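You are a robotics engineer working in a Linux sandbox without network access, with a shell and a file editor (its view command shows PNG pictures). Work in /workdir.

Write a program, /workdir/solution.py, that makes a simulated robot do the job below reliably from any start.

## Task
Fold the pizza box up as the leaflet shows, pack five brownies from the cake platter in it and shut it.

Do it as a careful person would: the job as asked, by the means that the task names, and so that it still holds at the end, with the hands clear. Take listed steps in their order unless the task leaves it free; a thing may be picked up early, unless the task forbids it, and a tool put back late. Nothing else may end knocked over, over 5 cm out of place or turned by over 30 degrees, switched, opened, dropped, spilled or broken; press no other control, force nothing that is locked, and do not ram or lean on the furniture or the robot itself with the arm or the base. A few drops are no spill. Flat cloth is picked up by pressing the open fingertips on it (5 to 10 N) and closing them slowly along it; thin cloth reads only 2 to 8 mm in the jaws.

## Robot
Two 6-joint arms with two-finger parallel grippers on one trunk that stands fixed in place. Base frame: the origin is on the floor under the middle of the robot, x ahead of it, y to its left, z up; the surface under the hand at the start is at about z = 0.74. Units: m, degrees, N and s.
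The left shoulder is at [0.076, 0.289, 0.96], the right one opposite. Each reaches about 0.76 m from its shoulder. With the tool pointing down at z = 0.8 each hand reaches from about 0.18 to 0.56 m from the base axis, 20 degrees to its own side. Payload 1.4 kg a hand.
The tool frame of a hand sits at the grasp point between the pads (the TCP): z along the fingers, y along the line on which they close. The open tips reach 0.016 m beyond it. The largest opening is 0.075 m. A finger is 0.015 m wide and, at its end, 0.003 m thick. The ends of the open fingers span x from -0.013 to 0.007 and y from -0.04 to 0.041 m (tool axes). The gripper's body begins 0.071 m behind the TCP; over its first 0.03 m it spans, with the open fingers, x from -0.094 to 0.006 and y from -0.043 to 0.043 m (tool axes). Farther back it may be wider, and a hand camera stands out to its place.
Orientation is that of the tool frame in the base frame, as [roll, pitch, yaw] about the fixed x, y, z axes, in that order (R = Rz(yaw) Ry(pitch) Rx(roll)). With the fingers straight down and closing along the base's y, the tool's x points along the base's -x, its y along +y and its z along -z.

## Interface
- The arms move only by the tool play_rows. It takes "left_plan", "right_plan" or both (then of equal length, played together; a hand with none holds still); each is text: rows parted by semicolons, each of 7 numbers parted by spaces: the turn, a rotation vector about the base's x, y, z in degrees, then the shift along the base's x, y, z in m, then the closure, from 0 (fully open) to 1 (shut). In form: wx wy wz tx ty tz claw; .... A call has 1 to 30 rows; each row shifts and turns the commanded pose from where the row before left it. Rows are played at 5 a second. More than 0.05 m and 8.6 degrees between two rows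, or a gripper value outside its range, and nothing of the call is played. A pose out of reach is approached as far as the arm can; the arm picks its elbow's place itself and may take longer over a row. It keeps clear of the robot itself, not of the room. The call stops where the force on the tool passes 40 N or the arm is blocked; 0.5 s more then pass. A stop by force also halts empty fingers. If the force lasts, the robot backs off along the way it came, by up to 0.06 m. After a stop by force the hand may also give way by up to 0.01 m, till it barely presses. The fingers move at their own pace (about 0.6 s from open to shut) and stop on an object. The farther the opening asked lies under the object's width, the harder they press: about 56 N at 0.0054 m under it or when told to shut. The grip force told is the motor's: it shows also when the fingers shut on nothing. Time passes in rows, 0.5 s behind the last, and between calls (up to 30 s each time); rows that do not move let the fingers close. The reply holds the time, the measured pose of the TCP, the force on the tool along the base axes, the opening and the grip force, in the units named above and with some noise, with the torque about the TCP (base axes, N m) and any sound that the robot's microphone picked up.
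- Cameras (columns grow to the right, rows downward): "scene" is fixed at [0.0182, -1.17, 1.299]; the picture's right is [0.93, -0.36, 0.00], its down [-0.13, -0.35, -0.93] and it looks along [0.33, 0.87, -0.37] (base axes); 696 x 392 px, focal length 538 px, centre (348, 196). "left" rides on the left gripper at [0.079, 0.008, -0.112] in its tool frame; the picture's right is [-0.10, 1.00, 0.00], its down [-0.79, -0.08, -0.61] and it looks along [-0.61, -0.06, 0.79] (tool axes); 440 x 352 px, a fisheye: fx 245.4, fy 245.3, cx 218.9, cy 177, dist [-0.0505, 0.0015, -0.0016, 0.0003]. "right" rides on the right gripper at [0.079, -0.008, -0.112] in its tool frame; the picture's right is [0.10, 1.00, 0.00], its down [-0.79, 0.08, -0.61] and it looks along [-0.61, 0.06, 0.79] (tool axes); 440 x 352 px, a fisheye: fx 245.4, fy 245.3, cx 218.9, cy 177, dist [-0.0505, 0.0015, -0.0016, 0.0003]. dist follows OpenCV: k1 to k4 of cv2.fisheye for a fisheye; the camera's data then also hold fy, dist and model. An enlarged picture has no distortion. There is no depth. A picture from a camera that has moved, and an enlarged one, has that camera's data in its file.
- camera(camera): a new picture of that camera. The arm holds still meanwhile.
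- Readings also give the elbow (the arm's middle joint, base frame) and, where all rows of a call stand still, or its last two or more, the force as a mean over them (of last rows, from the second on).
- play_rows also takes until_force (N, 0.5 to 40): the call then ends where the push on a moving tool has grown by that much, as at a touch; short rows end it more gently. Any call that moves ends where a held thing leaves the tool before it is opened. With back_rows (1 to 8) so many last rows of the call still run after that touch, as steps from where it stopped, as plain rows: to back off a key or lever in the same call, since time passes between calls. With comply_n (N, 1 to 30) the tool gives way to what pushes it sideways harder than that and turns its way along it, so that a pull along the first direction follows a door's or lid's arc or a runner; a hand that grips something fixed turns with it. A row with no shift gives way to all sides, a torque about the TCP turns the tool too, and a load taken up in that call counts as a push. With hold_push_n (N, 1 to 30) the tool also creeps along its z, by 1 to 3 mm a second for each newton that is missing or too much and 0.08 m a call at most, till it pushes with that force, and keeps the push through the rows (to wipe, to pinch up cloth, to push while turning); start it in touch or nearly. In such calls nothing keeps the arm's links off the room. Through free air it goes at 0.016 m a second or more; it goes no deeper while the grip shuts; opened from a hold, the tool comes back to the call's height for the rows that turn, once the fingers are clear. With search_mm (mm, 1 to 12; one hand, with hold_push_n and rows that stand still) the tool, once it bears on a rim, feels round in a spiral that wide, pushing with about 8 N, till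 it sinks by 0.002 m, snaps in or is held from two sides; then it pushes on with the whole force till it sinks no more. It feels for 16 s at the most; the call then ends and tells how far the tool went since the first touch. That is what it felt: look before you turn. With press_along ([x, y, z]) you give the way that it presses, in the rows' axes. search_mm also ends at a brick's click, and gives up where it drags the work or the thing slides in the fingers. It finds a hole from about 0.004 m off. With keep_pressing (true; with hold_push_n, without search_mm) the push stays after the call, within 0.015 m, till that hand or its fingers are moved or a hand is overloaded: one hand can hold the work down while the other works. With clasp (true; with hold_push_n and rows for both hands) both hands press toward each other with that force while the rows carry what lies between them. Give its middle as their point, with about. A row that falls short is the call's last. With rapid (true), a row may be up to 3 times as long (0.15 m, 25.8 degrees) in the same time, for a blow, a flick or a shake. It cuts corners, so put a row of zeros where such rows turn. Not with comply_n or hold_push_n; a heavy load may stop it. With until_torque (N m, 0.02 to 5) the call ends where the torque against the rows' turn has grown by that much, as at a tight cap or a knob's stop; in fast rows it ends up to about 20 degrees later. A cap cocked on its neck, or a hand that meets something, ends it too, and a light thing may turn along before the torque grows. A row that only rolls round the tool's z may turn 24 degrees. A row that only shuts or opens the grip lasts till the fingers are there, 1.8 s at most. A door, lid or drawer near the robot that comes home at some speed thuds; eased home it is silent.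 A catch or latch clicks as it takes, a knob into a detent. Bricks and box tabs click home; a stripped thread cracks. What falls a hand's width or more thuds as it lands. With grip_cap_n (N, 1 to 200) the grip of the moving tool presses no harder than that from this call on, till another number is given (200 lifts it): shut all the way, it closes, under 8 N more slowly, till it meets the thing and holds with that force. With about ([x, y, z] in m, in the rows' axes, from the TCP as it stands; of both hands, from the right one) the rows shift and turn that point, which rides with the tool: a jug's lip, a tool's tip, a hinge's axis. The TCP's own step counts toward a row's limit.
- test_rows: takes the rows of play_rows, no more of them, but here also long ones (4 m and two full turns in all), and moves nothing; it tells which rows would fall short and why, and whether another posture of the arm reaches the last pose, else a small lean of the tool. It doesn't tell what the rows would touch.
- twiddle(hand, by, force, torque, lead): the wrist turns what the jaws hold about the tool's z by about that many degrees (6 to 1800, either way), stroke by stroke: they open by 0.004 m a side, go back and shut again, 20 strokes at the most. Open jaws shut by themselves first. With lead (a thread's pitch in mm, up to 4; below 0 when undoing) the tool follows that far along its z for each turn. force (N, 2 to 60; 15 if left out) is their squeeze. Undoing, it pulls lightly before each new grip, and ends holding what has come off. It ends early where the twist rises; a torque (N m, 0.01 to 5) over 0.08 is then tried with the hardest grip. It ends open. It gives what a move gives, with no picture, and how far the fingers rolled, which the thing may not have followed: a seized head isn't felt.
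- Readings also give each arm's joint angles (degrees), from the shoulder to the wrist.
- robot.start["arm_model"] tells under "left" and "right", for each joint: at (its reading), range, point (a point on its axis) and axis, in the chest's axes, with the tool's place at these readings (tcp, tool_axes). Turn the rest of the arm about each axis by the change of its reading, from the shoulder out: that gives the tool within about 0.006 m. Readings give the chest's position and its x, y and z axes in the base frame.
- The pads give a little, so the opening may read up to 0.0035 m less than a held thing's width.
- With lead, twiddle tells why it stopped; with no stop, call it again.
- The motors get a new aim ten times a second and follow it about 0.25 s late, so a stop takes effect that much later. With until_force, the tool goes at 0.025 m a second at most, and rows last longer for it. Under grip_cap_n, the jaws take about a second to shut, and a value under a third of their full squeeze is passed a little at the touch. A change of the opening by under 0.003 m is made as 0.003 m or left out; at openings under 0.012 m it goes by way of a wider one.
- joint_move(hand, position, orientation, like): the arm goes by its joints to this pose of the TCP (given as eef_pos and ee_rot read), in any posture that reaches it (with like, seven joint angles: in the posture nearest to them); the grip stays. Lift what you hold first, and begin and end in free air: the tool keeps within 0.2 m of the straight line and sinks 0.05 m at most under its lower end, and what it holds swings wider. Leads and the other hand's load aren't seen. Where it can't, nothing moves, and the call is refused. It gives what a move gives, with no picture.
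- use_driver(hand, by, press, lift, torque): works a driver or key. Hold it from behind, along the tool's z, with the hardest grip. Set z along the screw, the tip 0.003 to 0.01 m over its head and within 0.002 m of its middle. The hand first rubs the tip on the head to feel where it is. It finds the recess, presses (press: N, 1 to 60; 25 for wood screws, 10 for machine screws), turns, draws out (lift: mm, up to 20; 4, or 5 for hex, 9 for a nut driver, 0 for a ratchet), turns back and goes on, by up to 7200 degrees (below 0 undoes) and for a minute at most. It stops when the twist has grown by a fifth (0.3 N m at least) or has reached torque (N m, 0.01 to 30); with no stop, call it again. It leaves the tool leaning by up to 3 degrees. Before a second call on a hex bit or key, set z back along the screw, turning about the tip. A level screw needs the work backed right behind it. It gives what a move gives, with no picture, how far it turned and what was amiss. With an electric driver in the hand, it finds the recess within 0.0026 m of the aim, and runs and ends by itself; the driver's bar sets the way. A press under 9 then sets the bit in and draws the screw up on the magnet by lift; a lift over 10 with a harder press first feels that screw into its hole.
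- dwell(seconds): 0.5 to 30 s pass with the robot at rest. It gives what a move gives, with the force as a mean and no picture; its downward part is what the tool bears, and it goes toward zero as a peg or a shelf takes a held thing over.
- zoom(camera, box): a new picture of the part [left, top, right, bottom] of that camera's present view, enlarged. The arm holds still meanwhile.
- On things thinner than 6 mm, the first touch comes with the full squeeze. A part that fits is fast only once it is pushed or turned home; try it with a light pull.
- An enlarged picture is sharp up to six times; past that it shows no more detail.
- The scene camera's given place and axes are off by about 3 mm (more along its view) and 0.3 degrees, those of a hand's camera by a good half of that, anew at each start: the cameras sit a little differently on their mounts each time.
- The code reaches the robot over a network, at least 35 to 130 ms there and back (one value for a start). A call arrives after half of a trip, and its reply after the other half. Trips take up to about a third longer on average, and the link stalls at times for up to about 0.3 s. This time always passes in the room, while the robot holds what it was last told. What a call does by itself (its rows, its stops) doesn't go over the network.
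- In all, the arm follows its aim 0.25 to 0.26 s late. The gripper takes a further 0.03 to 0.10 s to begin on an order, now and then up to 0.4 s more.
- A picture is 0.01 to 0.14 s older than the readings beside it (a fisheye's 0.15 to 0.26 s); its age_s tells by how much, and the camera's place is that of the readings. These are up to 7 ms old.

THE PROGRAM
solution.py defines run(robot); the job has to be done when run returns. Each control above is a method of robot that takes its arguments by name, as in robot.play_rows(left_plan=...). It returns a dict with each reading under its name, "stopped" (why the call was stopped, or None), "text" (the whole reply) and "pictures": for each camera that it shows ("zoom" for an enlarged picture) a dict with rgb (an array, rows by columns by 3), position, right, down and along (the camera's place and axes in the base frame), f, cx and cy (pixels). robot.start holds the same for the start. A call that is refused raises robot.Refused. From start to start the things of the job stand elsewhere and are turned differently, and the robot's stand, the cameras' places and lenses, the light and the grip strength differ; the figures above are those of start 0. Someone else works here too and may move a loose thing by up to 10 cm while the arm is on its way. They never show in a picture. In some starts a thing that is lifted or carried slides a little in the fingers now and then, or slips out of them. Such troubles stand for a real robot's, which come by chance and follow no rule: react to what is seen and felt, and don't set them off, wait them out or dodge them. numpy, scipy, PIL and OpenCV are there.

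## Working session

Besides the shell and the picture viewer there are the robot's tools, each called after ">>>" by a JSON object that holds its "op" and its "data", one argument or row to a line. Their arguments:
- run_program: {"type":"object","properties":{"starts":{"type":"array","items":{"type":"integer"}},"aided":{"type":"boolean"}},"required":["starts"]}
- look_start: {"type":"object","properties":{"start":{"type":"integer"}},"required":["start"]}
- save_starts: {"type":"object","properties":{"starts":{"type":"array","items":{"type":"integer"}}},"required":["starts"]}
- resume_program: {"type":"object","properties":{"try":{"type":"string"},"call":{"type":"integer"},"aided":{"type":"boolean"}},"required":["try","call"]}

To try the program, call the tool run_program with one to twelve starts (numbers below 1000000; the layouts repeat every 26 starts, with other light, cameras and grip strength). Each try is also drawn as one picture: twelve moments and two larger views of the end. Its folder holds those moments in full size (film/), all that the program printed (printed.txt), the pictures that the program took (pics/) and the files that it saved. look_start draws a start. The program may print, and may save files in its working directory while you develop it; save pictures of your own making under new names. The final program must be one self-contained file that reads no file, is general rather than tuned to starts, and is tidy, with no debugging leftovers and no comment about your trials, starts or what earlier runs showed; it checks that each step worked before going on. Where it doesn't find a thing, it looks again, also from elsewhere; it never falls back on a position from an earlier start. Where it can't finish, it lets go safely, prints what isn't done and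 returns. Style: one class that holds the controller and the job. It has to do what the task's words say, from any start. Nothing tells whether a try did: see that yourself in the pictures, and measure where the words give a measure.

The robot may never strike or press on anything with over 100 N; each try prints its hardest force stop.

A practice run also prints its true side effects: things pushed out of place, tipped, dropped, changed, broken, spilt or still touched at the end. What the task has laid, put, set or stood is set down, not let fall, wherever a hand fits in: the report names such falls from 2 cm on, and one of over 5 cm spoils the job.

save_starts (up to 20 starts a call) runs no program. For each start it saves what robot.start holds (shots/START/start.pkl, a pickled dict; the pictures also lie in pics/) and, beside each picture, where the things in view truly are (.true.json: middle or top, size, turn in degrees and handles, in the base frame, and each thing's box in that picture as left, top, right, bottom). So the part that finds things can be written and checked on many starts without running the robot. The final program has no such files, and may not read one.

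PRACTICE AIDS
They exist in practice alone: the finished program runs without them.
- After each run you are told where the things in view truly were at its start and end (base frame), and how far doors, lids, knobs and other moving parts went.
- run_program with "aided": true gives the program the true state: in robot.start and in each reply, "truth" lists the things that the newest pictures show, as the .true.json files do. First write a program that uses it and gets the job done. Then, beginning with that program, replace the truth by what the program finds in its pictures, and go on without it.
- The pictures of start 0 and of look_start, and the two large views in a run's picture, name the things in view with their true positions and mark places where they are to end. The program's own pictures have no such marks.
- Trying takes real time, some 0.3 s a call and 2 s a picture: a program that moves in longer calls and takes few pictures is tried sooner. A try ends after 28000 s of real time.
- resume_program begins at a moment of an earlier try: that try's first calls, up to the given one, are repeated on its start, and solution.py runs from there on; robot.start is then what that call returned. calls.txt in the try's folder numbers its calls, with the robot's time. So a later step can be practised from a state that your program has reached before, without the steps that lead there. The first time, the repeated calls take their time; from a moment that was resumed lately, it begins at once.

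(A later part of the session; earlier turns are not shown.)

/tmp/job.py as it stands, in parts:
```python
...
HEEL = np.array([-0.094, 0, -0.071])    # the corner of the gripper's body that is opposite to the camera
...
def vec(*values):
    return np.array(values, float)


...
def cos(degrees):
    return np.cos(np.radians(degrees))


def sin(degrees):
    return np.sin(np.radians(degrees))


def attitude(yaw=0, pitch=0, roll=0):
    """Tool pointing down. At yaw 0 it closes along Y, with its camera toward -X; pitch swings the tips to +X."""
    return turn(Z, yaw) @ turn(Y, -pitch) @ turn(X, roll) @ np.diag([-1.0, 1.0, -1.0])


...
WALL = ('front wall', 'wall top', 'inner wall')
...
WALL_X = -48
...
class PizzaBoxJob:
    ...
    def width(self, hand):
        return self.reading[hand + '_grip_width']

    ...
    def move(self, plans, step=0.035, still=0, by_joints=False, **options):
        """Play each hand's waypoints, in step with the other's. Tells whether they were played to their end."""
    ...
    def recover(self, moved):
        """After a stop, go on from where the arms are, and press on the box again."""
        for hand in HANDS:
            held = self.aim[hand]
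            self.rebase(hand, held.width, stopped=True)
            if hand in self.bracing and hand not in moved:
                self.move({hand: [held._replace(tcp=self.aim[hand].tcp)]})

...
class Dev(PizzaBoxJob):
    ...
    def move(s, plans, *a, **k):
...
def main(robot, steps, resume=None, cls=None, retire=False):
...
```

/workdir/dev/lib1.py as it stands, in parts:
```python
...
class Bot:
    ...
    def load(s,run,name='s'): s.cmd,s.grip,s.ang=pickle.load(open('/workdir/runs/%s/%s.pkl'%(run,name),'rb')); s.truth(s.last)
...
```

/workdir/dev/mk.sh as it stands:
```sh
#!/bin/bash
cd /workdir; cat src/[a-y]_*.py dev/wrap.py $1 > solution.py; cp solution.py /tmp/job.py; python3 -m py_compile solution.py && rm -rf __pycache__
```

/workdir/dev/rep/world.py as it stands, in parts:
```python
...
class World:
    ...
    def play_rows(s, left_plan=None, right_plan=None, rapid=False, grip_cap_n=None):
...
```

```bash
cd /workdir; cat > dev/tab.py <<'E'
import pickle,sys,glob,numpy as np
sys.path.insert(0,'/tmp'); import job
import __main__
for k in dir(job):
    if k[0].isupper(): setattr(__main__,k,getattr(job,k))
sys.modules['solution']=job
for r in sys.argv[1:]:
  for d in sorted(glob.glob('runs/%s/snaps.pkl'%r)):
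    S=pickle.load(open(d,'rb')); o=[];last=None
    for t in sorted(S):
        try: D=pickle.loads(S[t])
        except Exception as e: print(d,e); break
        A=D['ang']; f,w,i=[A.get(n,0) for n in ('front wall','wall top','inner wall')]
        if w<60 or (f,w,i)==last: continue
        last=(f,w,i)
        a=np.radians(np.cumsum([f,w,i])); y=101.5+np.cos(a)@[51,6.8,51.2]; z=1.5+np.sin(a)@[51,6.8,51.2]
        o.append('#%d %.1f/%.1f/%.1f s%.1f,%.1f e%.1f y%.1f z%.2f F%.0f c%d'%(D['n'],f,w,i,A['far side'],A['near side'],A['near front ear'],y,z,D['reading']['left_contact_force'][2],D.get('clicks',0)))
        if w>88: break
    if o: print(d); print('\n'.join(o[:14]))
E
python3 dev/tab.py '083*' '082*' '060*' '061*' '062*' '06[3-9]*' 2>&1 | cut -c1-120
```

```text
runs/083_start2/snaps.pkl
#188 89.8/70.1/95.1 s91.7,91.7 e90.1 y82.0 z5.38 F29 c0
#189 89.3/64.7/107.8 s91.6,91.6 e90.1 y88.7 z4.80 F6 c0
#190 89.3/61.2/107.5 s91.6,91.6 e90.1 y85.6 z5.76 F2 c0
#191 89.2/64.2/105.6 s91.6,91.6 e90.1 y86.4 z5.28 F6 c0
#192 89.3/63.1/106.3 s91.6,91.6 e90.1 y86.1 z5.44 F2 c0
#193 89.6/69.1/106.3 s91.6,91.6 e90.1 y91.1 z3.96 F5 c0
#194 89.7/68.0/107.6 s91.6,91.6 e90.1 y91.3 z4.05 F3 c0
#195 88.8/63.1/102.0 s91.6,91.6 e90.1 y82.4 z6.50 F6 c0
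#196 88.7/62.0/102.4 s91.6,91.6 e90.1 y81.8 z6.83 F3 c0
#197 89.2/69.7/101.0 s91.6,91.6 e90.1 y86.9 z4.54 F5 c0
#198 89.2/68.1/102.5 s91.6,91.6 e90.1 y86.9 z4.73 F4 c0
#199 89.8/69.8/108.2 s91.6,91.6 e90.1 y93.3 z3.71 F35 c0
#200 88.9/62.0/103.6 s91.6,91.6 e90.1 y82.9 z6.46 F6 c0
#201 88.8/61.1/103.5 s91.6,91.6 e90.1 y82.1 z6.83 F3 c0
runs/082_start2/snaps.pkl
#189 89.6/69.9/106.0 s85.2,91.7 e89.6 y91.5 z3.84 F33 c0
#190 89.8/68.7/108.5 s85.2,91.7 e89.6 y92.7 z3.86 F6 c0
#191 90.1/68.0/112.0 s85.2,91.7 e89.7 y95.2 z3.84 F2 c0
#192 90.0/68.9/111.1 s85.2,91.7 e89.6 y95.2 z3.75 F5 c0
#193 90.0/68.3/111.7 s85.2,91.7 e89.6 y95.2 z3.81 F2 c0
#195 90.0/69.1/110.7 s85.2,91.7 e89.6 y95.0 z3.73 F32 c0
#196 89.9/69.8/109.9 s85.2,91.7 e89.6 y94.9 z3.66 F34 c0
#197 90.0/69.6/110.4 s85.2,91.7 e89.6 y95.1 z3.67 F6 c0
#198 90.0/68.8/111.2 s85.2,91.7 e89.6 y95.2 z3.76 F3 c0
#200 90.1/68.5/111.5 s85.2,91.7 e89.7 y95.2 z3.78 F31 c0
#201 90.0/68.8/111.1 s85.2,91.7 e89.6 y95.1 z3.76 F34 c0
#202 90.0/69.1/110.9 s85.2,91.7 e89.6 y95.1 z3.73 F34 c0
runs/060_start12/snaps.pkl
#161 28.5/81.6/15.2 s71.2,74.2 e65.1 y114.4 z74.01 F2 c0
#166 90.8/69.0/12.8 s71.2,80.0 e124.0 y43.6 z61.44 F15 c0
#167 93.1/70.9/13.5 s71.2,83.7 e129.6 y41.1 z56.53 F7 c0
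#170 66.4/69.3/47.4 s71.2,90.1 e88.3 y65.9 z50.21 F12 c0
#171 89.5/61.9/41.7 s71.2,85.2 e94.2 y46.1 z44.15 F1 c0
#172 89.4/61.9/41.5 s71.2,85.2 e94.1 y46.1 z44.42 F1 c0
#173 90.8/60.8/40.6 s71.2,85.2 e95.9 y44.8 z44.91 F2 c0
#177 87.6/60.3/80.2 s71.2,86.3 e89.3 y63.7 z17.96 F1 c0
#178 88.2/67.7/85.2 s71.2,87.3 e89.4 y72.2 z10.43 F4 c0
#179 89.9/69.4/109.2 s71.2,88.1 e89.9 y93.9 z3.72 F6 c0
#180 89.9/72.7/107.5 s71.2,88.4 e89.6 y95.2 z3.33 F22 c0
#181 89.8/72.4/107.8 s71.2,88.4 e89.6 y95.2 z3.38 F6 c0
#182 90.5/74.4/105.8 s71.2,88.6 e90.0 y95.1 z3.07 F28 c0
#183 89.8/73.3/106.9 s71.2,88.5 e89.6 y95.2 z3.28 F6 c0
runs/060_start18/snaps.pkl
#181 21.0/77.9/14.9 s70.1,64.8 e56.2 y127.4 z73.34 F0 c0
#186 80.0/70.6/13.2 s70.1,70.7 e115.1 y55.3 z69.35 F16 c0
#187 93.3/69.8/10.5 s70.1,79.3 e133.6 y41.2 z60.10 F5 c0
#190 85.5/66.1/71.8 s70.1,88.8 e89.2 y62.3 z20.40 F4 c0
#191 87.1/64.9/59.8 s70.1,86.3 e89.6 y54.6 z28.65 F-1 c0
#199 90.1/66.7/113.2 s70.1,88.1 e89.7 y95.2 z3.98 F5 c0
#200 90.1/68.2/111.8 s70.1,88.2 e89.7 y95.2 z3.81 F21 c0
#201 90.0/67.8/112.2 s70.1,88.2 e89.6 y95.2 z3.87 F5 c0
#202 90.4/69.4/110.7 s70.1,88.3 e89.9 y95.2 z3.65 F27 c0
#203 90.0/68.8/111.2 s70.1,88.3 e89.6 y95.2 z3.76 F4 c0
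#204 90.4/70.2/109.9 s70.1,88.3 e89.9 y95.2 z3.56 F28 c0
#205 88.9/62.5/102.6 s70.1,87.8 e89.5 y82.4 z6.53 F-1 c0
#230 90.3/62.4/117.3 s78.2,87.9 e89.9 y95.2 z4.42 F8 c0
#231 90.5/64.6/115.2 s78.2,88.1 e90.0 y95.2 z4.16 F28 c0
runs/060_start19/snaps.pkl
#174 27.3/84.8/10.7 s72.0,74.3 e63.5 y116.5 z74.23 F0 c0
#179 79.9/75.6/11.8 s72.0,76.8 e113.3 y54.3 z65.79 F16 c0
#180 92.4/75.4/9.8 s72.0,84.7 e130.5 y41.6 z56.04 F6 c0
#183 88.3/65.2/95.4 s72.0,88.3 e89.4 y78.5 z7.74 F3 c0
#194 90.1/66.5/113.3 s72.0,88.1 e89.7 y95.1 z4.00 F6 c0
#195 90.0/69.2/110.8 s72.0,88.3 e89.6 y95.1 z3.71 F22 c0
#196 90.0/68.6/111.4 s72.0,88.3 e89.6 y95.2 z3.78 F8 c0
#197 90.5/71.1/109.1 s72.0,88.4 e90.0 y95.2 z3.45 F28 c0
#198 89.9/70.2/109.9 s72.0,88.4 e89.6 y95.2 z3.61 F6 c0
#199 90.4/72.8/107.5 s72.0,88.5 e89.9 y95.3 z3.27 F29 c0
#200 89.8/72.1/106.8 s72.0,88.4 e89.6 y94.1 z3.43 F-0 c0
#201 89.8/72.0/106.8 s72.0,88.4 e89.6 y94.0 z3.44 F-0 c0
#213 89.7/78.1/100.9 s88.7,88.7 e89.6 y94.0 z2.75 F10 c0
#214 89.8/87.9/91.3 s89.1,89.1 e89.6 y94.0 z1.58 F28 c2
runs/060_start3/snaps.pkl
#194 90.5/60.2/119.3 s72.8,87.8 e90.0 y95.1 z4.63 F22 c0
#195 90.5/60.0/119.5 s72.8,87.9 e90.0 y95.1 z4.65 F6 c0
#196 90.5/61.1/118.5 s72.8,88.0 e90.0 y95.2 z4.53 F28 c0
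#197 90.5/60.4/119.2 s72.8,87.9 e90.0 y95.2 z4.61 F5 c0
#198 90.5/61.3/118.3 s72.8,88.0 e90.0 y95.2 z4.51 F29 c0
#234 90.5/60.5/119.0 s77.0,87.8 e90.0 y95.1 z4.59 F32 c0
runs/060_start5/snaps.pkl
#158 21.6/78.4/22.4 s72.3,75.6 e65.1 y120.3 z70.20 F1 c0
#163 85.2/64.1/19.9 s72.3,76.6 e115.3 y49.6 z65.39 F16 c0
#164 93.3/65.8/19.2 s72.3,83.3 e129.2 y41.0 z56.36 F7 c0
#167 70.9/67.5/49.5 s72.3,89.8 e88.5 y62.4 z47.17 F12 c0
#176 90.2/65.1/114.7 s72.3,88.1 e89.7 y95.1 z4.14 F6 c0
#177 90.2/66.6/113.3 s72.3,88.2 e89.7 y95.2 z3.98 F22 c0
#178 90.1/66.2/113.7 s72.3,88.2 e89.7 y95.2 z4.03 F6 c0
#179 90.5/68.1/111.8 s72.3,88.3 e90.0 y95.1 z3.78 F28 c0
#180 90.1/67.4/112.5 s72.3,88.2 e89.7 y95.1 z3.90 F5 c0
#181 90.4/68.7/111.3 s72.3,88.3 e89.9 y95.1 z3.73 F28 c0
#182 88.7/60.6/101.0 s72.3,87.9 e89.5 y79.6 z7.76 F-2 c0
runs/061_start5/snaps.pkl
#176 90.2/65.1/114.7 s72.3,88.1 e89.7 y95.1 z4.14 F6 c0
#177 89.4/67.0/105.5 s72.3,88.0 e89.6 y88.6 z4.53 F-0 c0
#178 89.4/64.6/106.8 s72.3,87.9 e89.6 y87.7 z4.94 F-0 c0
#180 89.5/64.7/107.2 s72.3,87.9 e89.6 y88.2 z4.83 F1 c0
#181 89.6/65.0/107.9 s72.3,87.9 e89.7 y89.0 z4.65 F2 c0
#182 89.6/65.1/108.5 s72.3,88.0 e89.8 y89.6 z4.56 F4 c0
#184 90.1/66.7/113.1 s72.3,88.2 e89.9 y95.1 z3.98 F10 c0
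#185 89.9/71.8/108.4 s72.3,88.4 e89.6 y95.2 z3.44 F19 c0
#186 89.6/80.2/100.2 s72.3,88.7 e89.6 y95.2 z2.50 F25 c2
#187 89.5/79.8/99.3 s72.3,88.8 e89.6 y94.0 z2.58 F-0 c2
runs/062_start13/snaps.pkl
#62 8.0/69.8/13.2 s0.1,0.0 e-0.0 y152.5 z66.44 F3 c0
runs/062_start3/snaps.pkl
#45 7.9/63.7/15.4 s0.0,0.0 e0.1 y156.8 z66.09 F2 c0
runs/062_start5/snaps.pkl
#45 9.9/62.8/15.0 s0.0,0.0 e0.0 y155.8 z67.92 F2 c0
runs/062_start7/snaps.pkl
#42 8.0/61.2/16.4 s0.0,0.0 e0.0 y158.3 z66.00 F2 c0
runs/068_start13/snaps.pkl
#307 21.6/73.6/26.0 s76.2,75.4 e57.5 y121.8 z70.84 F0 c0
#325 90.3/62.8/116.8 s76.2,88.0 e89.8 y95.1 z4.38 F6 c0
#326 89.9/60.0/113.9 s76.2,87.8 e89.7 y90.2 z5.01 F2 c0
#327 90.3/62.8/116.9 s76.2,88.0 e89.9 y95.2 z4.38 F24 c0
#328 90.2/65.9/113.9 s76.2,88.1 e89.7 y95.1 z4.05 F28 c0
#329 90.1/67.8/112.1 s76.2,88.2 e89.7 y95.1 z3.86 F4 c0
#331 90.5/66.5/107.5 s76.2,88.1 e90.8 y89.9 z4.19 F6 c0
runs/068_start21/snaps.pkl
#181 70.6/61.0/6.3 s72.5,68.6 e83.5 y75.9 z89.02 F-0 c0
#182 74.0/78.6/12.5 s72.5,76.5 e108.1 y60.0 z66.82 F16 c0
#183 92.5/73.0/9.5 s72.5,83.9 e121.7 y41.7 z58.62 F8 c0
#186 88.5/68.5/92.1 s72.5,87.4 e89.4 y78.3 z7.31 F-2 c0
#187 85.9/62.4/63.3 s72.5,86.4 e89.1 y55.8 z29.11 F-2 c0
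#191 90.0/68.4/111.6 s72.5,88.2 e89.6 y95.2 z3.80 F4 c0
#192 89.4/71.1/102.5 s72.5,88.1 e89.8 y89.4 z3.95 F2 c0
#193 89.6/70.0/105.7 s72.5,88.2 e89.8 y91.3 z3.84 F25 c0
#194 89.6/70.1/105.7 s72.5,88.2 e89.8 y91.4 z3.82 F28 c0
#196 88.9/71.8/96.8 s72.5,88.1 e89.5 y85.0 z4.75 F-0 c0
runs/068_start23/snaps.pkl
#199 72.7/60.8/1.0 s72.3,68.6 e84.3 y76.1 z91.64 F4 c0
#201 69.0/65.1/3.3 s72.3,65.4 e85.4 y77.4 z88.65 F-0 c0
#202 75.9/83.6/8.8 s72.3,76.1 e118.9 y57.4 z63.73 F15 c0
#203 91.8/77.7/6.3 s72.3,83.5 e131.0 y42.1 z57.46 F7 c0
#204 90.8/60.5/3.6 s72.3,77.0 e108.6 y48.5 z77.48 F2 c0
#205 90.8/63.9/43.8 s72.3,91.6 e113.0 y46.1 z39.16 F14 c0
#206 88.6/86.6/75.9 s72.3,88.9 e89.5 y79.4 z4.61 F2 c0
#207 86.8/71.9/54.6 s72.3,87.0 e89.3 y55.2 z26.78 F-0 c0
#213 90.1/66.2/113.7 s72.3,88.1 e89.8 y95.2 z4.03 F6 c0
#214 89.3/71.7/101.4 s72.3,88.1 e89.7 y88.9 z3.96 F2 c0
#215 89.4/71.4/102.3 s72.3,88.2 e89.8 y89.5 z3.90 F26 c0
#217 89.4/71.2/102.5 s72.3,88.2 e89.8 y89.5 z3.93 F4 c0
#218 89.4/71.1/102.6 s72.3,88.2 e89.7 y89.5 z3.94 F4 c0
#219 89.3/71.5/101.9 s72.3,88.2 e89.6 y89.2 z3.95 F6 c0
runs/068_start6/snaps.pkl
#230 86.6/76.5/8.8 s77.0,80.4 e120.7 y47.3 z61.60 F15 c0
#231 91.7/78.6/9.2 s77.0,86.5 e130.9 y42.1 z54.07 F4 c0
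#232 90.6/61.6/5.2 s77.0,81.3 e102.8 y47.7 z75.34 F2 c0
#233 90.6/94.4/27.5 s77.0,89.9 e92.6 y51.0 z24.39 F12 c0
```

```bash
cd /workdir; cat > /tmp/x1.py <<'E'
def steps(j):
    def way(press, w=0, side=0): return j.way(vec(WALL_X, 98, 28) / 1000, attitude(pitch=-27), w / 1000, force=-press * Z - side * Y, at=HEEL)
    def tell(t):
        A = j.robot.ang; f,w,i=[A.get(n,0) for n in WALL]; a=np.radians(np.cumsum([f,w,i])); y=101.5+np.cos(a)@[51,6.8,51.2]; z=1.5+np.sin(a)@[51,6.8,51.2]
        print(t, 'WT%.1f y%.1f z%.2f w%.1f F%.0f c%d' % (w, y, z, 1e3 * j.width('left'), j.reading['left_contact_force'][2], j.clicks), end='; ')
    j.move({'left': [way(27)]}, step=0.012, still=8, grip_cap_n=7); tell('27')
    for depth in (0.03, 0.045, 0.049):
        r = j.reading = j.robot.play_rows(left_plan='0 0 0 0 0 %f 1; 0 0 0 0 0 0 1; 0 0 0 0 0 0 1; 0 0 0 0 0 %f 1' % (-depth, depth))
        j.clicks += r['text'].count('click'); print((r['stopped'] or '')[60:80]); tell('pulse')
        if r['stopped']: j.recover(['left'])
        j.move({'left': [way(27)]}, step=0.012, still=3); tell('re')
        if j.clicks >= 2: return
def run(robot): main(robot, steps, '081')
E
dev/mk.sh /tmp/x1.py
```

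```text
(no output)
```

>>> {"op": "resume_program", "data": {
  "try": "081_start2",
  "call": 186,
  "aided": true
}}

```text
start 2: the program ran to its end; ended at 355 s after 10 calls; force stops 2, the hardest at 47 N; side effects: bake box is still touched; bake box front is still touched; bake box inner is still touched; bake box roll is still touched; picture: runs/084_start2/film.png
truly, at the start (base frame, m): pizza box middle [0.351, -0.021, 0.741], turned 173.0 degrees; brownie middle [0.563, -0.164, 0.757], turned -88.0 degrees; pizza box inside top [0.351, -0.023, 0.743], turned 173.0 degrees; brownie middle [0.562, 0.069, 0.757], turned -87.0 degrees; brownie middle [0.562, -0.086, 0.757], turned -91.0 degrees; brownie middle [0.562, -0.241, 0.757], turned -87.0 degrees; brownie middle [0.561, -0.009, 0.757], turned -92.0 degrees; pizza box right front ear middle [0.246, 0.12, 0.741], turned to -0.0 degrees (shut 90.0, open 0.0); pizza box right side middle [0.23, -0.006, 0.741], turned to 0.0 degrees (shut 90.0, open 0.0); pizza box front wall middle [0.367, 0.105, 0.741], turned to -0.0 degrees (shut 90.0, open 0.0); pizza box lid flap middle [0.305, -0.385, 0.741], turned to 0.0 degrees (shut 90.0, open 0.0); pizza box wall top middle [0.371, 0.134, 0.741], turned to -0.0 degrees (shut 90.0, open 0.0); pizza box inner wall middle [0.374, 0.162, 0.741], turned to 0.0 degrees (shut 90.0, open 0.0); pizza box right back ear middle [0.214, -0.132, 0.741], turned to 0.0 degrees (shut 90.0, open 0.0); pizza box back wall middle [0.335, -0.148, 0.741], turned to -0.0 degrees (shut 90.0, open 0.0); pizza box right lid wing middle [0.208, -0.258, 0.741], turned to 0.0 degrees (shut 90.0, open 0.0)
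truly, at the end (base frame, m): pizza box middle [0.363, 0.006, 0.741], turned 179.0 degrees; brownie middle [0.563, -0.164, 0.757], turned -88.0 degrees; pizza box inside top [0.362, 0.004, 0.743], turned 179.0 degrees; brownie middle [0.562, 0.069, 0.757], turned -87.0 degrees; brownie middle [0.562, -0.086, 0.757], turned -91.0 degrees; brownie middle [0.562, -0.241, 0.757], turned -87.0 degrees; brownie middle [0.561, -0.009, 0.757], turned -92.0 degrees; pizza box right front ear middle [0.298, 0.106, 0.766], turned to 89.6 degrees (shut 90.0, open 0.0); pizza box wall top middle [0.365, 0.104, 0.794], turned to 69.3 degrees (shut 90.0, open 0.0); pizza box back wall middle [0.36, -0.122, 0.741], turned to 0.0 degrees (shut 90.0, open 0.0); pizza box inner wall middle [0.365, 0.1, 0.77], turned to 109.1 degrees (shut 90.0, open 0.0); pizza box front wall middle [0.365, 0.107, 0.767], turned to 89.9 degrees (shut 90.0, open 0.0); pizza box right back ear middle [0.293, -0.094, 0.766], turned to 83.8 degrees (shut 90.0, open 0.0); pizza box left back ear middle [0.427, -0.095, 0.766], turned to 87.0 degrees (shut 90.0, open 0.0); pizza box right side middle [0.267, 0.008, 0.767], turned to 91.7 degrees (shut 90.0, open 0.0); pizza box left side middle [0.458, 0.004, 0.767], turned to 91.7 degrees (shut 90.0, open 0.0)
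truly, parts that move: pizza box right front ear turns from 90 (shut) to 0 (open) degrees: -0 at the start, -0 to 89.6 on the way, 89.6 at the end; pizza box right side turns from 90 (shut) to 0 (open) degrees: 0 at the start, 0 to 91.8 on the way, 91.7 at the end; pizza box front wall turns from 90 (shut) to 0 (open) degrees: -0 at the start, -0 to 90.6 on the way, 89.9 at the end; pizza box lid flap turns from 90 (shut) to 0 (open) degrees: 0 at the start, 0 to 0 on the way, 0 at the end; pizza box wall top turns from 90 (shut) to 0 (open) degrees: -0 at the start, -0 to 69.3 on the way, 69.3 at the end; pizza box inner wall turns from 90 (shut) to 0 (open) degrees: 0 at the start, 0 to 126.9 on the way, 109.1 at the end; pizza box right back ear turns from 90 (shut) to 0 (open) degrees: 0 at the start, 0 to 83.9 on the way, 83.8 at the end; pizza box back wall turns from 90 (shut) to 0 (open) degrees: -0 at the start, -0 to -0 on the way, 0 at the end
27 WT49.3 y90.1 z6.02 w11.5 F27 c0; nded pose is now the
pulse WT66.7 y92.6 z4.08 w10.9 F6 c0; re WT68.2 y93.8 z3.86 w9.8 F28 c0; ts limit at 47 N (th
pulse WT68.9 y94.8 z3.75 w9.5 F5 c0; re WT69.2 y93.6 z3.75 w9.8 F29 c0; ts limit at 46 N (th
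pulse WT69.2 y94.3 z3.74 w9.5 F5 c0; re WT69.3 y93.7 z3.74 w9.8 F30 c0; MARK end #196 t355 nFE=90 nS=92 FW=90 WT=69 IW=109 nBE=84 fS=92 fFE=90 fBE=87;
```

```bash
cd /workdir; cat > /tmp/x1.py <<'E'
def steps(j):
    def way(press, w=0, side=0): return j.way(vec(WALL_X, 98, 28) / 1000, attitude(pitch=-27), w / 1000, force=-press * Z - side * Y, at=HEEL)
    def tell(t):
        A = j.robot.ang; f,w,i=[A.get(n,0) for n in WALL]; a=np.radians(np.cumsum([f,w,i])); y=101.5+np.cos(a)@[51,6.8,51.2]; z=1.5+np.sin(a)@[51,6.8,51.2]
        print(t, 'WT%.1f y%.1f z%.2f w%.1f F%.0f c%d' % (w, y, z, 1e3 * j.width('left'), j.reading['left_contact_force'][2], j.clicks), end='; ')
    j.move({'left': [way(27)]}, step=0.012, still=8, grip_cap_n=12); tell('27')
    for depth in (0.045, 0.049, 0.049):
        r = j.reading = j.robot.play_rows(left_plan='0 0 0 0 0 %f 1; 0 0 0 0 0 0 1; 0 0 0 0 0 0 1; 0 0 0 0 0 %f 1' % (-depth, depth))
        j.clicks += r['text'].count('click'); print((r['stopped'] or '')[66:76]); tell('pulse')
        if r['stopped']: j.recover(['left'])
        j.move({'left': [way(27)]}, step=0.012, still=3); tell('re')
        if j.clicks >= 2: return
def run(robot): main(robot, steps, '081')
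E
dev/mk.sh /tmp/x1.py
```

```text
(no output)
```

>>> {"op": "resume_program", "data": {
  "try": "081_start2",
  "call": 186,
  "aided": true
}}

```text
start 2: the program ran to its end; ended at 354 s after 10 calls; force stops 3, the hardest at 49 N; side effects: bake box is still touched; bake box front is still touched; bake box inner is still touched; bake box roll is still touched; picture: runs/085_start2/film.png
truly, at the start (base frame, m): pizza box middle [0.351, -0.021, 0.741], turned 173.0 degrees; brownie middle [0.563, -0.164, 0.757], turned -88.0 degrees; pizza box inside top [0.351, -0.023, 0.743], turned 173.0 degrees; brownie middle [0.562, 0.069, 0.757], turned -87.0 degrees; brownie middle [0.562, -0.086, 0.757], turned -91.0 degrees; brownie middle [0.562, -0.241, 0.757], turned -87.0 degrees; brownie middle [0.561, -0.009, 0.757], turned -92.0 degrees; pizza box right front ear middle [0.246, 0.12, 0.741], turned to -0.0 degrees (shut 90.0, open 0.0); pizza box right side middle [0.23, -0.006, 0.741], turned to 0.0 degrees (shut 90.0, open 0.0); pizza box front wall middle [0.367, 0.105, 0.741], turned to -0.0 degrees (shut 90.0, open 0.0); pizza box lid flap middle [0.305, -0.385, 0.741], turned to 0.0 degrees (shut 90.0, open 0.0); pizza box wall top middle [0.371, 0.134, 0.741], turned to -0.0 degrees (shut 90.0, open 0.0); pizza box inner wall middle [0.374, 0.162, 0.741], turned to 0.0 degrees (shut 90.0, open 0.0); pizza box right back ear middle [0.214, -0.132, 0.741], turned to 0.0 degrees (shut 90.0, open 0.0); pizza box back wall middle [0.335, -0.148, 0.741], turned to -0.0 degrees (shut 90.0, open 0.0); pizza box right lid wing middle [0.208, -0.258, 0.741], turned to 0.0 degrees (shut 90.0, open 0.0)
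truly, at the end (base frame, m): pizza box middle [0.358, 0.008, 0.741], turned 178.0 degrees; brownie middle [0.563, -0.164, 0.757], turned -88.0 degrees; pizza box inside top [0.358, 0.006, 0.743], turned 178.0 degrees; brownie middle [0.562, 0.069, 0.757], turned -87.0 degrees; brownie middle [0.562, -0.086, 0.757], turned -91.0 degrees; brownie middle [0.562, -0.241, 0.757], turned -87.0 degrees; brownie middle [0.561, -0.009, 0.757], turned -92.0 degrees; pizza box right front ear middle [0.294, 0.108, 0.766], turned to 89.6 degrees (shut 90.0, open 0.0); pizza box back wall middle [0.355, -0.119, 0.741], turned to 0.0 degrees (shut 90.0, open 0.0); pizza box wall top middle [0.361, 0.106, 0.793], turned to 90.1 degrees (shut 90.0, open 0.0); pizza box inner wall middle [0.361, 0.103, 0.767], turned to 90.4 degrees (shut 90.0, open 0.0); pizza box front wall middle [0.361, 0.11, 0.767], turned to 89.5 degrees (shut 90.0, open 0.0); pizza box right back ear middle [0.288, -0.091, 0.766], turned to 83.8 degrees (shut 90.0, open 0.0); pizza box left back ear middle [0.423, -0.093, 0.766], turned to 87.0 degrees (shut 90.0, open 0.0); pizza box right side middle [0.262, 0.011, 0.767], turned to 91.5 degrees (shut 90.0, open 0.0); pizza box left side middle [0.454, 0.005, 0.767], turned to 91.5 degrees (shut 90.0, open 0.0)
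truly, parts that move: pizza box right front ear turns from 90 (shut) to 0 (open) degrees: -0 at the start, -0 to 89.6 on the way, 89.6 at the end; pizza box right side turns from 90 (shut) to 0 (open) degrees: 0 at the start, 0 to 91.8 on the way, 91.5 at the end; pizza box front wall turns from 90 (shut) to 0 (open) degrees: -0 at the start, -0 to 90.6 on the way, 89.5 at the end; pizza box lid flap turns from 90 (shut) to 0 (open) degrees: 0 at the start, 0 to 0 on the way, 0 at the end; pizza box wall top turns from 90 (shut) to 0 (open) degrees: -0 at the start, -0 to 90.1 on the way, 90.1 at the end; pizza box inner wall turns from 90 (shut) to 0 (open) degrees: 0 at the start, 0 to 126.9 on the way, 90.4 at the end; pizza box right back ear turns from 90 (shut) to 0 (open) degrees: 0 at the start, 0 to 83.9 on the way, 83.8 at the end; pizza box back wall turns from 90 (shut) to 0 (open) degrees: -0 at the start, -0 to -0 on the way, 0 at the end
27 WT49.3 y90.1 z6.02 w11.5 F27 c0; it at 45 N
pulse WT63.4 y95.2 z4.31 w9.5 F4 c0; re WT62.3 y95.0 z4.42 w9.1 F30 c0; it at 49 N
pulse WT79.4 y95.2 z2.57 w9.1 F4 c0; re WT78.9 y95.2 z2.64 w9.1 F28 c0; it at 47 N
pulse WT90.1 y95.2 z1.26 w9.1 F4 c2; re WT90.1 y95.1 z1.35 w9.5 F28 c2; MARK end #196 t354 nFE=90 nS=92 FW=90 WT=90 IW=90 nBE=84 fS=92 fFE=90 fBE=87;
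```

```bash
cd /workdir; cat src/g_lid.py
```

```text
    # ------------------------------------------------------------ the back wall and the lid

    # For a panel as the blank lies flat: a point of its crease, the jaws astride of it, the corner of the jaws
    # that is nearest to the crease, and how far from the crease that corner grips.
    ASTRIDE = {
        'far back ear': (vec(0.146, -0.098, 0), turn(Y, 90) @ attitude(90), vec(-0.027, 0, -0.012), 0),
        'near back ear': (vec(-0.146, -0.098, 0), turn(Y, -90) @ attitude(90), vec(-0.027, 0, -0.012), 0),
        'far wing': (vec(0.092, -0.308, 0), turn(Z, 24) @ attitude(roll=90), vec(0.007, 0, 0.016), 0.025),
        'near wing': (vec(-0.092, -0.308, 0), turn(Z, -24) @ turn(Y, 180) @ attitude(roll=90), vec(0.007, 0, 0.016), 0.025),
        'flap': (vec(0, -0.3457, 0), turn(Z, -25) @ attitude(roll=90), vec(0.002, 0, 0.016), 0.014),
    }

    def jaw_way(self, hinge, raised, twist, width, off=0.0, up=0.0, bent=None, pull=0):
        """The jaws are astride of a panel of the lid, which is twisted so far; off and up take them away from it."""
        crease, tool, lead, reach = self.ASTRIDE[hinge]
        rotation, shift = self.posed('lid', {'back wall': raised, 'lid': self.angle('lid') if bent is None else bent})
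        swing = turn(cross(PANELS[hinge].outward, Z), twist)
        return self.way(rotation @ (crease + reach * swing @ PANELS[hinge].outward + up * Z) + shift, rotation @ swing @ tool,
                        width, lead + off * Z, -pull * rotation[:, 1], lead)

    def vee_way(self, hinge, raised, slant, width, gap=0.0, off=0.0, depth=0.03):
        """One finger is behind a panel's parent, gap away from it, and the other beyond the standing panel."""
        (crease, tool, lead, _), panel = self.ASTRIDE[hinge], PANELS[hinge]
        rotation, shift = self.posed(panel.parent, {'back wall': raised})
        return self.way(rotation @ (crease - depth * panel.outward - (CARD / 2 + gap) * Z) + shift,
                        rotation @ turn(cross(panel.outward, Z), -slant) @ tool, width,
                        lead + vec(0, -np.sign(tool[2, 1]) * max(width, 0.006) / 2, off))

    def wall_grip(self, height=17, width=0.0, press=0):
        """The left hand's jaws are astride of the front wall, their tips so many mm up; it may hold the box down."""
        return self.way(vec(-16, 98, height) / 1000, attitude(), width, force=-press * Z, at=TIP - 0.06 * Y * (press > 5))

    def twist_phases(self, hinge, raised, bend):
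        """Waypoints to grip a panel of the raised lid, to twist it over and back to where it rests, and to let go."""
        rest, settled = self.angle('back wall'), 0.6 * bend - 6
        first = 28 * (hinge == 'near wing')
        return [[self.jaw_way(hinge, rest, first, OPEN, 0.085, 0.04), self.jaw_way(hinge, rest, first, OPEN, 0.08)],
                [self.jaw_way(hinge, rest, first, 0.065)], [self.jaw_way(hinge, rest, first, 0)],
                [self.jaw_way(hinge, rest + (raised - rest) * min(2 * share, 1), first + share * (bend - first), 0)
                 for share in np.linspace(0, 1, 11)],
                [self.jaw_way(hinge, raised + share * (rest - raised), bend + share * (settled - bend), 0) for share in (0.25, 0.5, 0.75, 1)],
                [self.jaw_way(hinge, rest, settled, 0.025, off) for off in (0, 0.04, 0.08)]]

    def squeeze_phases(self, hinge, raised):
        """Waypoints to come astride of a standing panel and its parent, to squeeze them flat and to let go."""
        rest, vee = self.angle('back wall'), partial(self.vee_way, hinge)
        slant, gap, depth = (55, 0.006, 0.03) if 'ear' in hinge else (0, 0.018, 0.056)
        return [[vee(rest, slant, OPEN, gap, off) for off in (0.078, 0.062)], [vee(rest, slant, OPEN, gap)],
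                [vee((rest + raised) / 2, (slant + 48) / 2, OPEN), vee(raised, 48, OPEN)],
                [vee(raised, *step, depth=depth) for step in ((46, 0.062), (38, 0.052), (22, 0.038))]
                + [vee(raised, *step, depth=(depth + 0.03) / 2) for step in ((8, 0.022), (0, 0.008))],
                [vee(raised, 0, 0, depth=(depth + 0.03) / 2)],
                [vee(raised, 0, 0.03), vee(raised, 0, OPEN), vee((rest + raised) / 2, 0, OPEN), vee(rest, 0, OPEN, gap),
                 vee(rest, 0, OPEN, gap, 0.07)]]

    def take_box(self, height=17, opening=0.045):
        """Grip the front wall with the left hand."""
        for _ in range(3):
            self.glide('left', self.wall_grip(100, opening))
            self.look('left')
            if self.settle({'left': [self.wall_grip(65, opening)]}, 0.003):
                self.move({'left': [self.wall_grip(height, opening)]}, step=0.02)
                self.move({'left': [self.wall_grip(height)]}, still=2, grip_cap_n=200)
                self.holding = self.holds_wall()
                if self.holding:
                    return
                self.leave_box(height, opening)
        raise GiveUp('the front wall cannot be gripped')

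    def leave_box(self, height=17, opening=0.04):
        self.bracing.clear()
        self.holding = False
        self.settle({'left': [self.wall_grip(height), self.wall_grip(height, opening), self.wall_grip(75, opening)]}, 0.03, step=0.02)
        self.disturb(0.002, 0.5)

    def hold_still(self, press, height=17):
        """Have the left hand, which grips the front wall, bear down on the table."""
        self.move({'left': [self.wall_grip(height), self.wall_grip(height, press=press)]}, step=0.012)
        self.bracing.add('left')

    def present(self, x, y, yaw, tilt):
        """Take the box that the left hand grips to a place, and stand it there, tipped on its front edge."""
        self.bracing.clear()
        self.state[TILT] = np.radians(max(tilt, 7))
        ways = [lifted(self.wall_grip(), 0.008)]
        self.state[BOX] = x, y, np.radians(yaw)
        self.settle({'left': ways + [lifted(self.wall_grip(), 0.008)]}, 0.004, step=0.025)
        self.reset(TILT, np.radians(tilt), np.radians(2 * (tilt > 0)))
        self.hold_still(3 if tilt else 14)
        self.disturb(0.006, 2)
        if not self.holds_wall():
            self.reset(TILT, 0, 0)
            self.leave_box()
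            self.disturb(0.02, 6)
            self.take_box()
            self.present(x, y, yaw, tilt)

    def stand_back(self, x, y, height, tool=None):
        """Take the right hand in a straight line to a place that is clear of the lid."""
        self.settle({'right': [Way(vec(x, y, TABLE + height), self.aim['right'].tool if tool is None else tool, OPEN, np.zeros(6))]},
                    0.03, step=0.05)

    def peer(self, way):
        self.settle({'right': self.over_the_box('right', way) if self.angle('back wall') < 10 else [way]}, 0.01, step=0.05)
        self.observe('right', self.snap('right'))

    def twist(self, hinge, raised, bend):
        """Grip a panel of the lid and bend it over."""
        for _ in range(3):
            self.peer(self.twist_phases(hinge, raised, bend)[0][0])
            near, around, grip, twist, back, away = self.twist_phases(hinge, raised, bend)
            self.settle({'right': near[1:] + around}, 0.004)
            self.move({'right': grip}, still=2)
            if self.layers('right') != 1:
                self.move({'right': around + near[1:]}, step=0.02)
                self.expect('back wall', self.angle('back wall'), 7)
                continue
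            self.move({'right': twist}, step=0.02, still=2)
            held = self.layers('right') == 1
            self.move({'right': back + away}, step=0.02)
            self.expect(hinge, *((0.6 * bend - 12, 6) if held else (35, 20)))
            self.expect('back wall', self.angle('back wall'), 5)
            if held:
                return
        raise GiveUp('the %s cannot be gripped' % hinge)

    def squeeze(self, hinge, raised):
        """Squeeze a standing panel flat against its parent, so that it springs back to a right angle."""
        for _ in range(3):
            self.peer(self.squeeze_phases(hinge, raised)[0][0])
            near, around, slant, close, flat, away = self.squeeze_phases(hinge, raised)
            self.settle({'right': near[1:] + around}, 0.004)
            self.move({'right': slant + close}, step=0.014)
            self.move({'right': flat}, still=3)
            held = self.layers('right') == 2
            self.settle({'right': away}, 0.03, step=0.025)
            self.expect(hinge, *((94, 4.5) if held else (65, 15)))
            if held:
                return
            self.disturb(0.006, 2)
        raise GiveUp('the %s does not stay folded in' % hinge)

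    def lid_way(self, across, pitch, raised, bent, along, lean, off=0.0, push=0.0):
        """The shut fingers touch the lid's outer face, so far along it from its hinge."""
        rotation, shift = self.posed('lid', {'back wall': raised, 'lid': bent})
        spot, yaw = vec(across, -0.1525 - along, -CARD / 2 - 0.002 - off), np.interp(lean, (40, 70), (0, -20))
        return self.way(rotation @ spot + shift, turn(X, self.state[TILT] * 180 / np.pi) @ turn(Y, -pitch) @ attitude(yaw, roll=lean), 0,
                        force=push * (rotation[:, 2] + 0.5 * rotation[:, 1] * (bent < 60)))

    RISE = ((45, 0, 0.165, 72), (62, 3, 0.16, 70), (80, 8, 0.15, 68), (92, 17, 0.14, 64))     # as lid_way takes them

    def raise_back_wall(self, x):
        """Tip the box, put a finger under its lid, let the box down again and push the lid upright."""
        at = partial(self.lid_way, -0.02, 0)
        for _ in range(3):
            self.glide('right', Way(vec(0.36, -0.33, TABLE + 0.26), attitude(-35, roll=72), 0, np.zeros(6)), 0.03)
            self.present(x, 0.16, 0, 32)
            raised = max(self.angle('back wall') - 4, -4)
            self.settle({'right': [at(raised, -2, along, 72, 0.035) for along in (0.275, 0.2)]}, 0.006, step=0.04)
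            plans = {hand: [] for hand in HANDS}
            for tilt in np.linspace(32, 0, 6):
                self.reset(TILT, np.radians(tilt), 0)
                plans['left'].append(self.wall_grip(press=3))
                plans['right'].append(at(max(38 - 1.2 * tilt, raised), 0, 0.185, 72))
            self.move(plans, step=0.015)
            self.hold_still(14)
            self.move({'right': [at(*step, push=1) for step in self.RISE]}, step=0.02, still=2)
            self.settle({'right': [at(*step) for step in self.RISE[::-1]] + [at(24, 0, along, 72, 0.02) for along in (0.18, 0.27)]},
                        0.03, step=0.03)
            self.stand_back(0.33, -0.25, 0.32, attitude(-25, roll=50))
            self.disturb(0.006, 2)
            self.expect('lid', -1, 2)
            self.expect('back wall', 24, 10)
            self.observe('right', self.snap('right'))
            if self.angle('back wall') > 14:
                return
        raise GiveUp('the back wall does not stay up')

    def fold_lid(self):
        """With the box in the left hand, crease the back wall, the wings and the flap."""
        x = np.clip(0.355, self.table_edge + 0.04, self.platter_edge - 0.14)
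        self.take_box()
        self.present(x, 0.08, 0, 0)
        for ear in EARS[:2]:
            self.squeeze(ear, 0)
        self.raise_back_wall(x)
        self.present(x, 0.3, -22, 14)
        self.twist('far wing', 28, 168)
        self.stand_back(x - 0.065, -0.08, 0.31)
        self.present(x, 0.25, -10, 13)
        self.twist('near wing', 30, 168)
        self.stand_back(0.33, -0.24, 0.32, attitude(-25, roll=60))
        self.present(x, 0.14, 8, 6)
        self.twist('flap', 20, 123)
        self.squeeze('flap', 60)
        self.stand_back(0.36, -0.33, 0.26, attitude(-25, roll=70))
        self.present(max(0.29, self.platter_edge - 0.274), 0.12, 0, 0)
        self.leave_box()
        self.expect('back wall', 24, 7)
```

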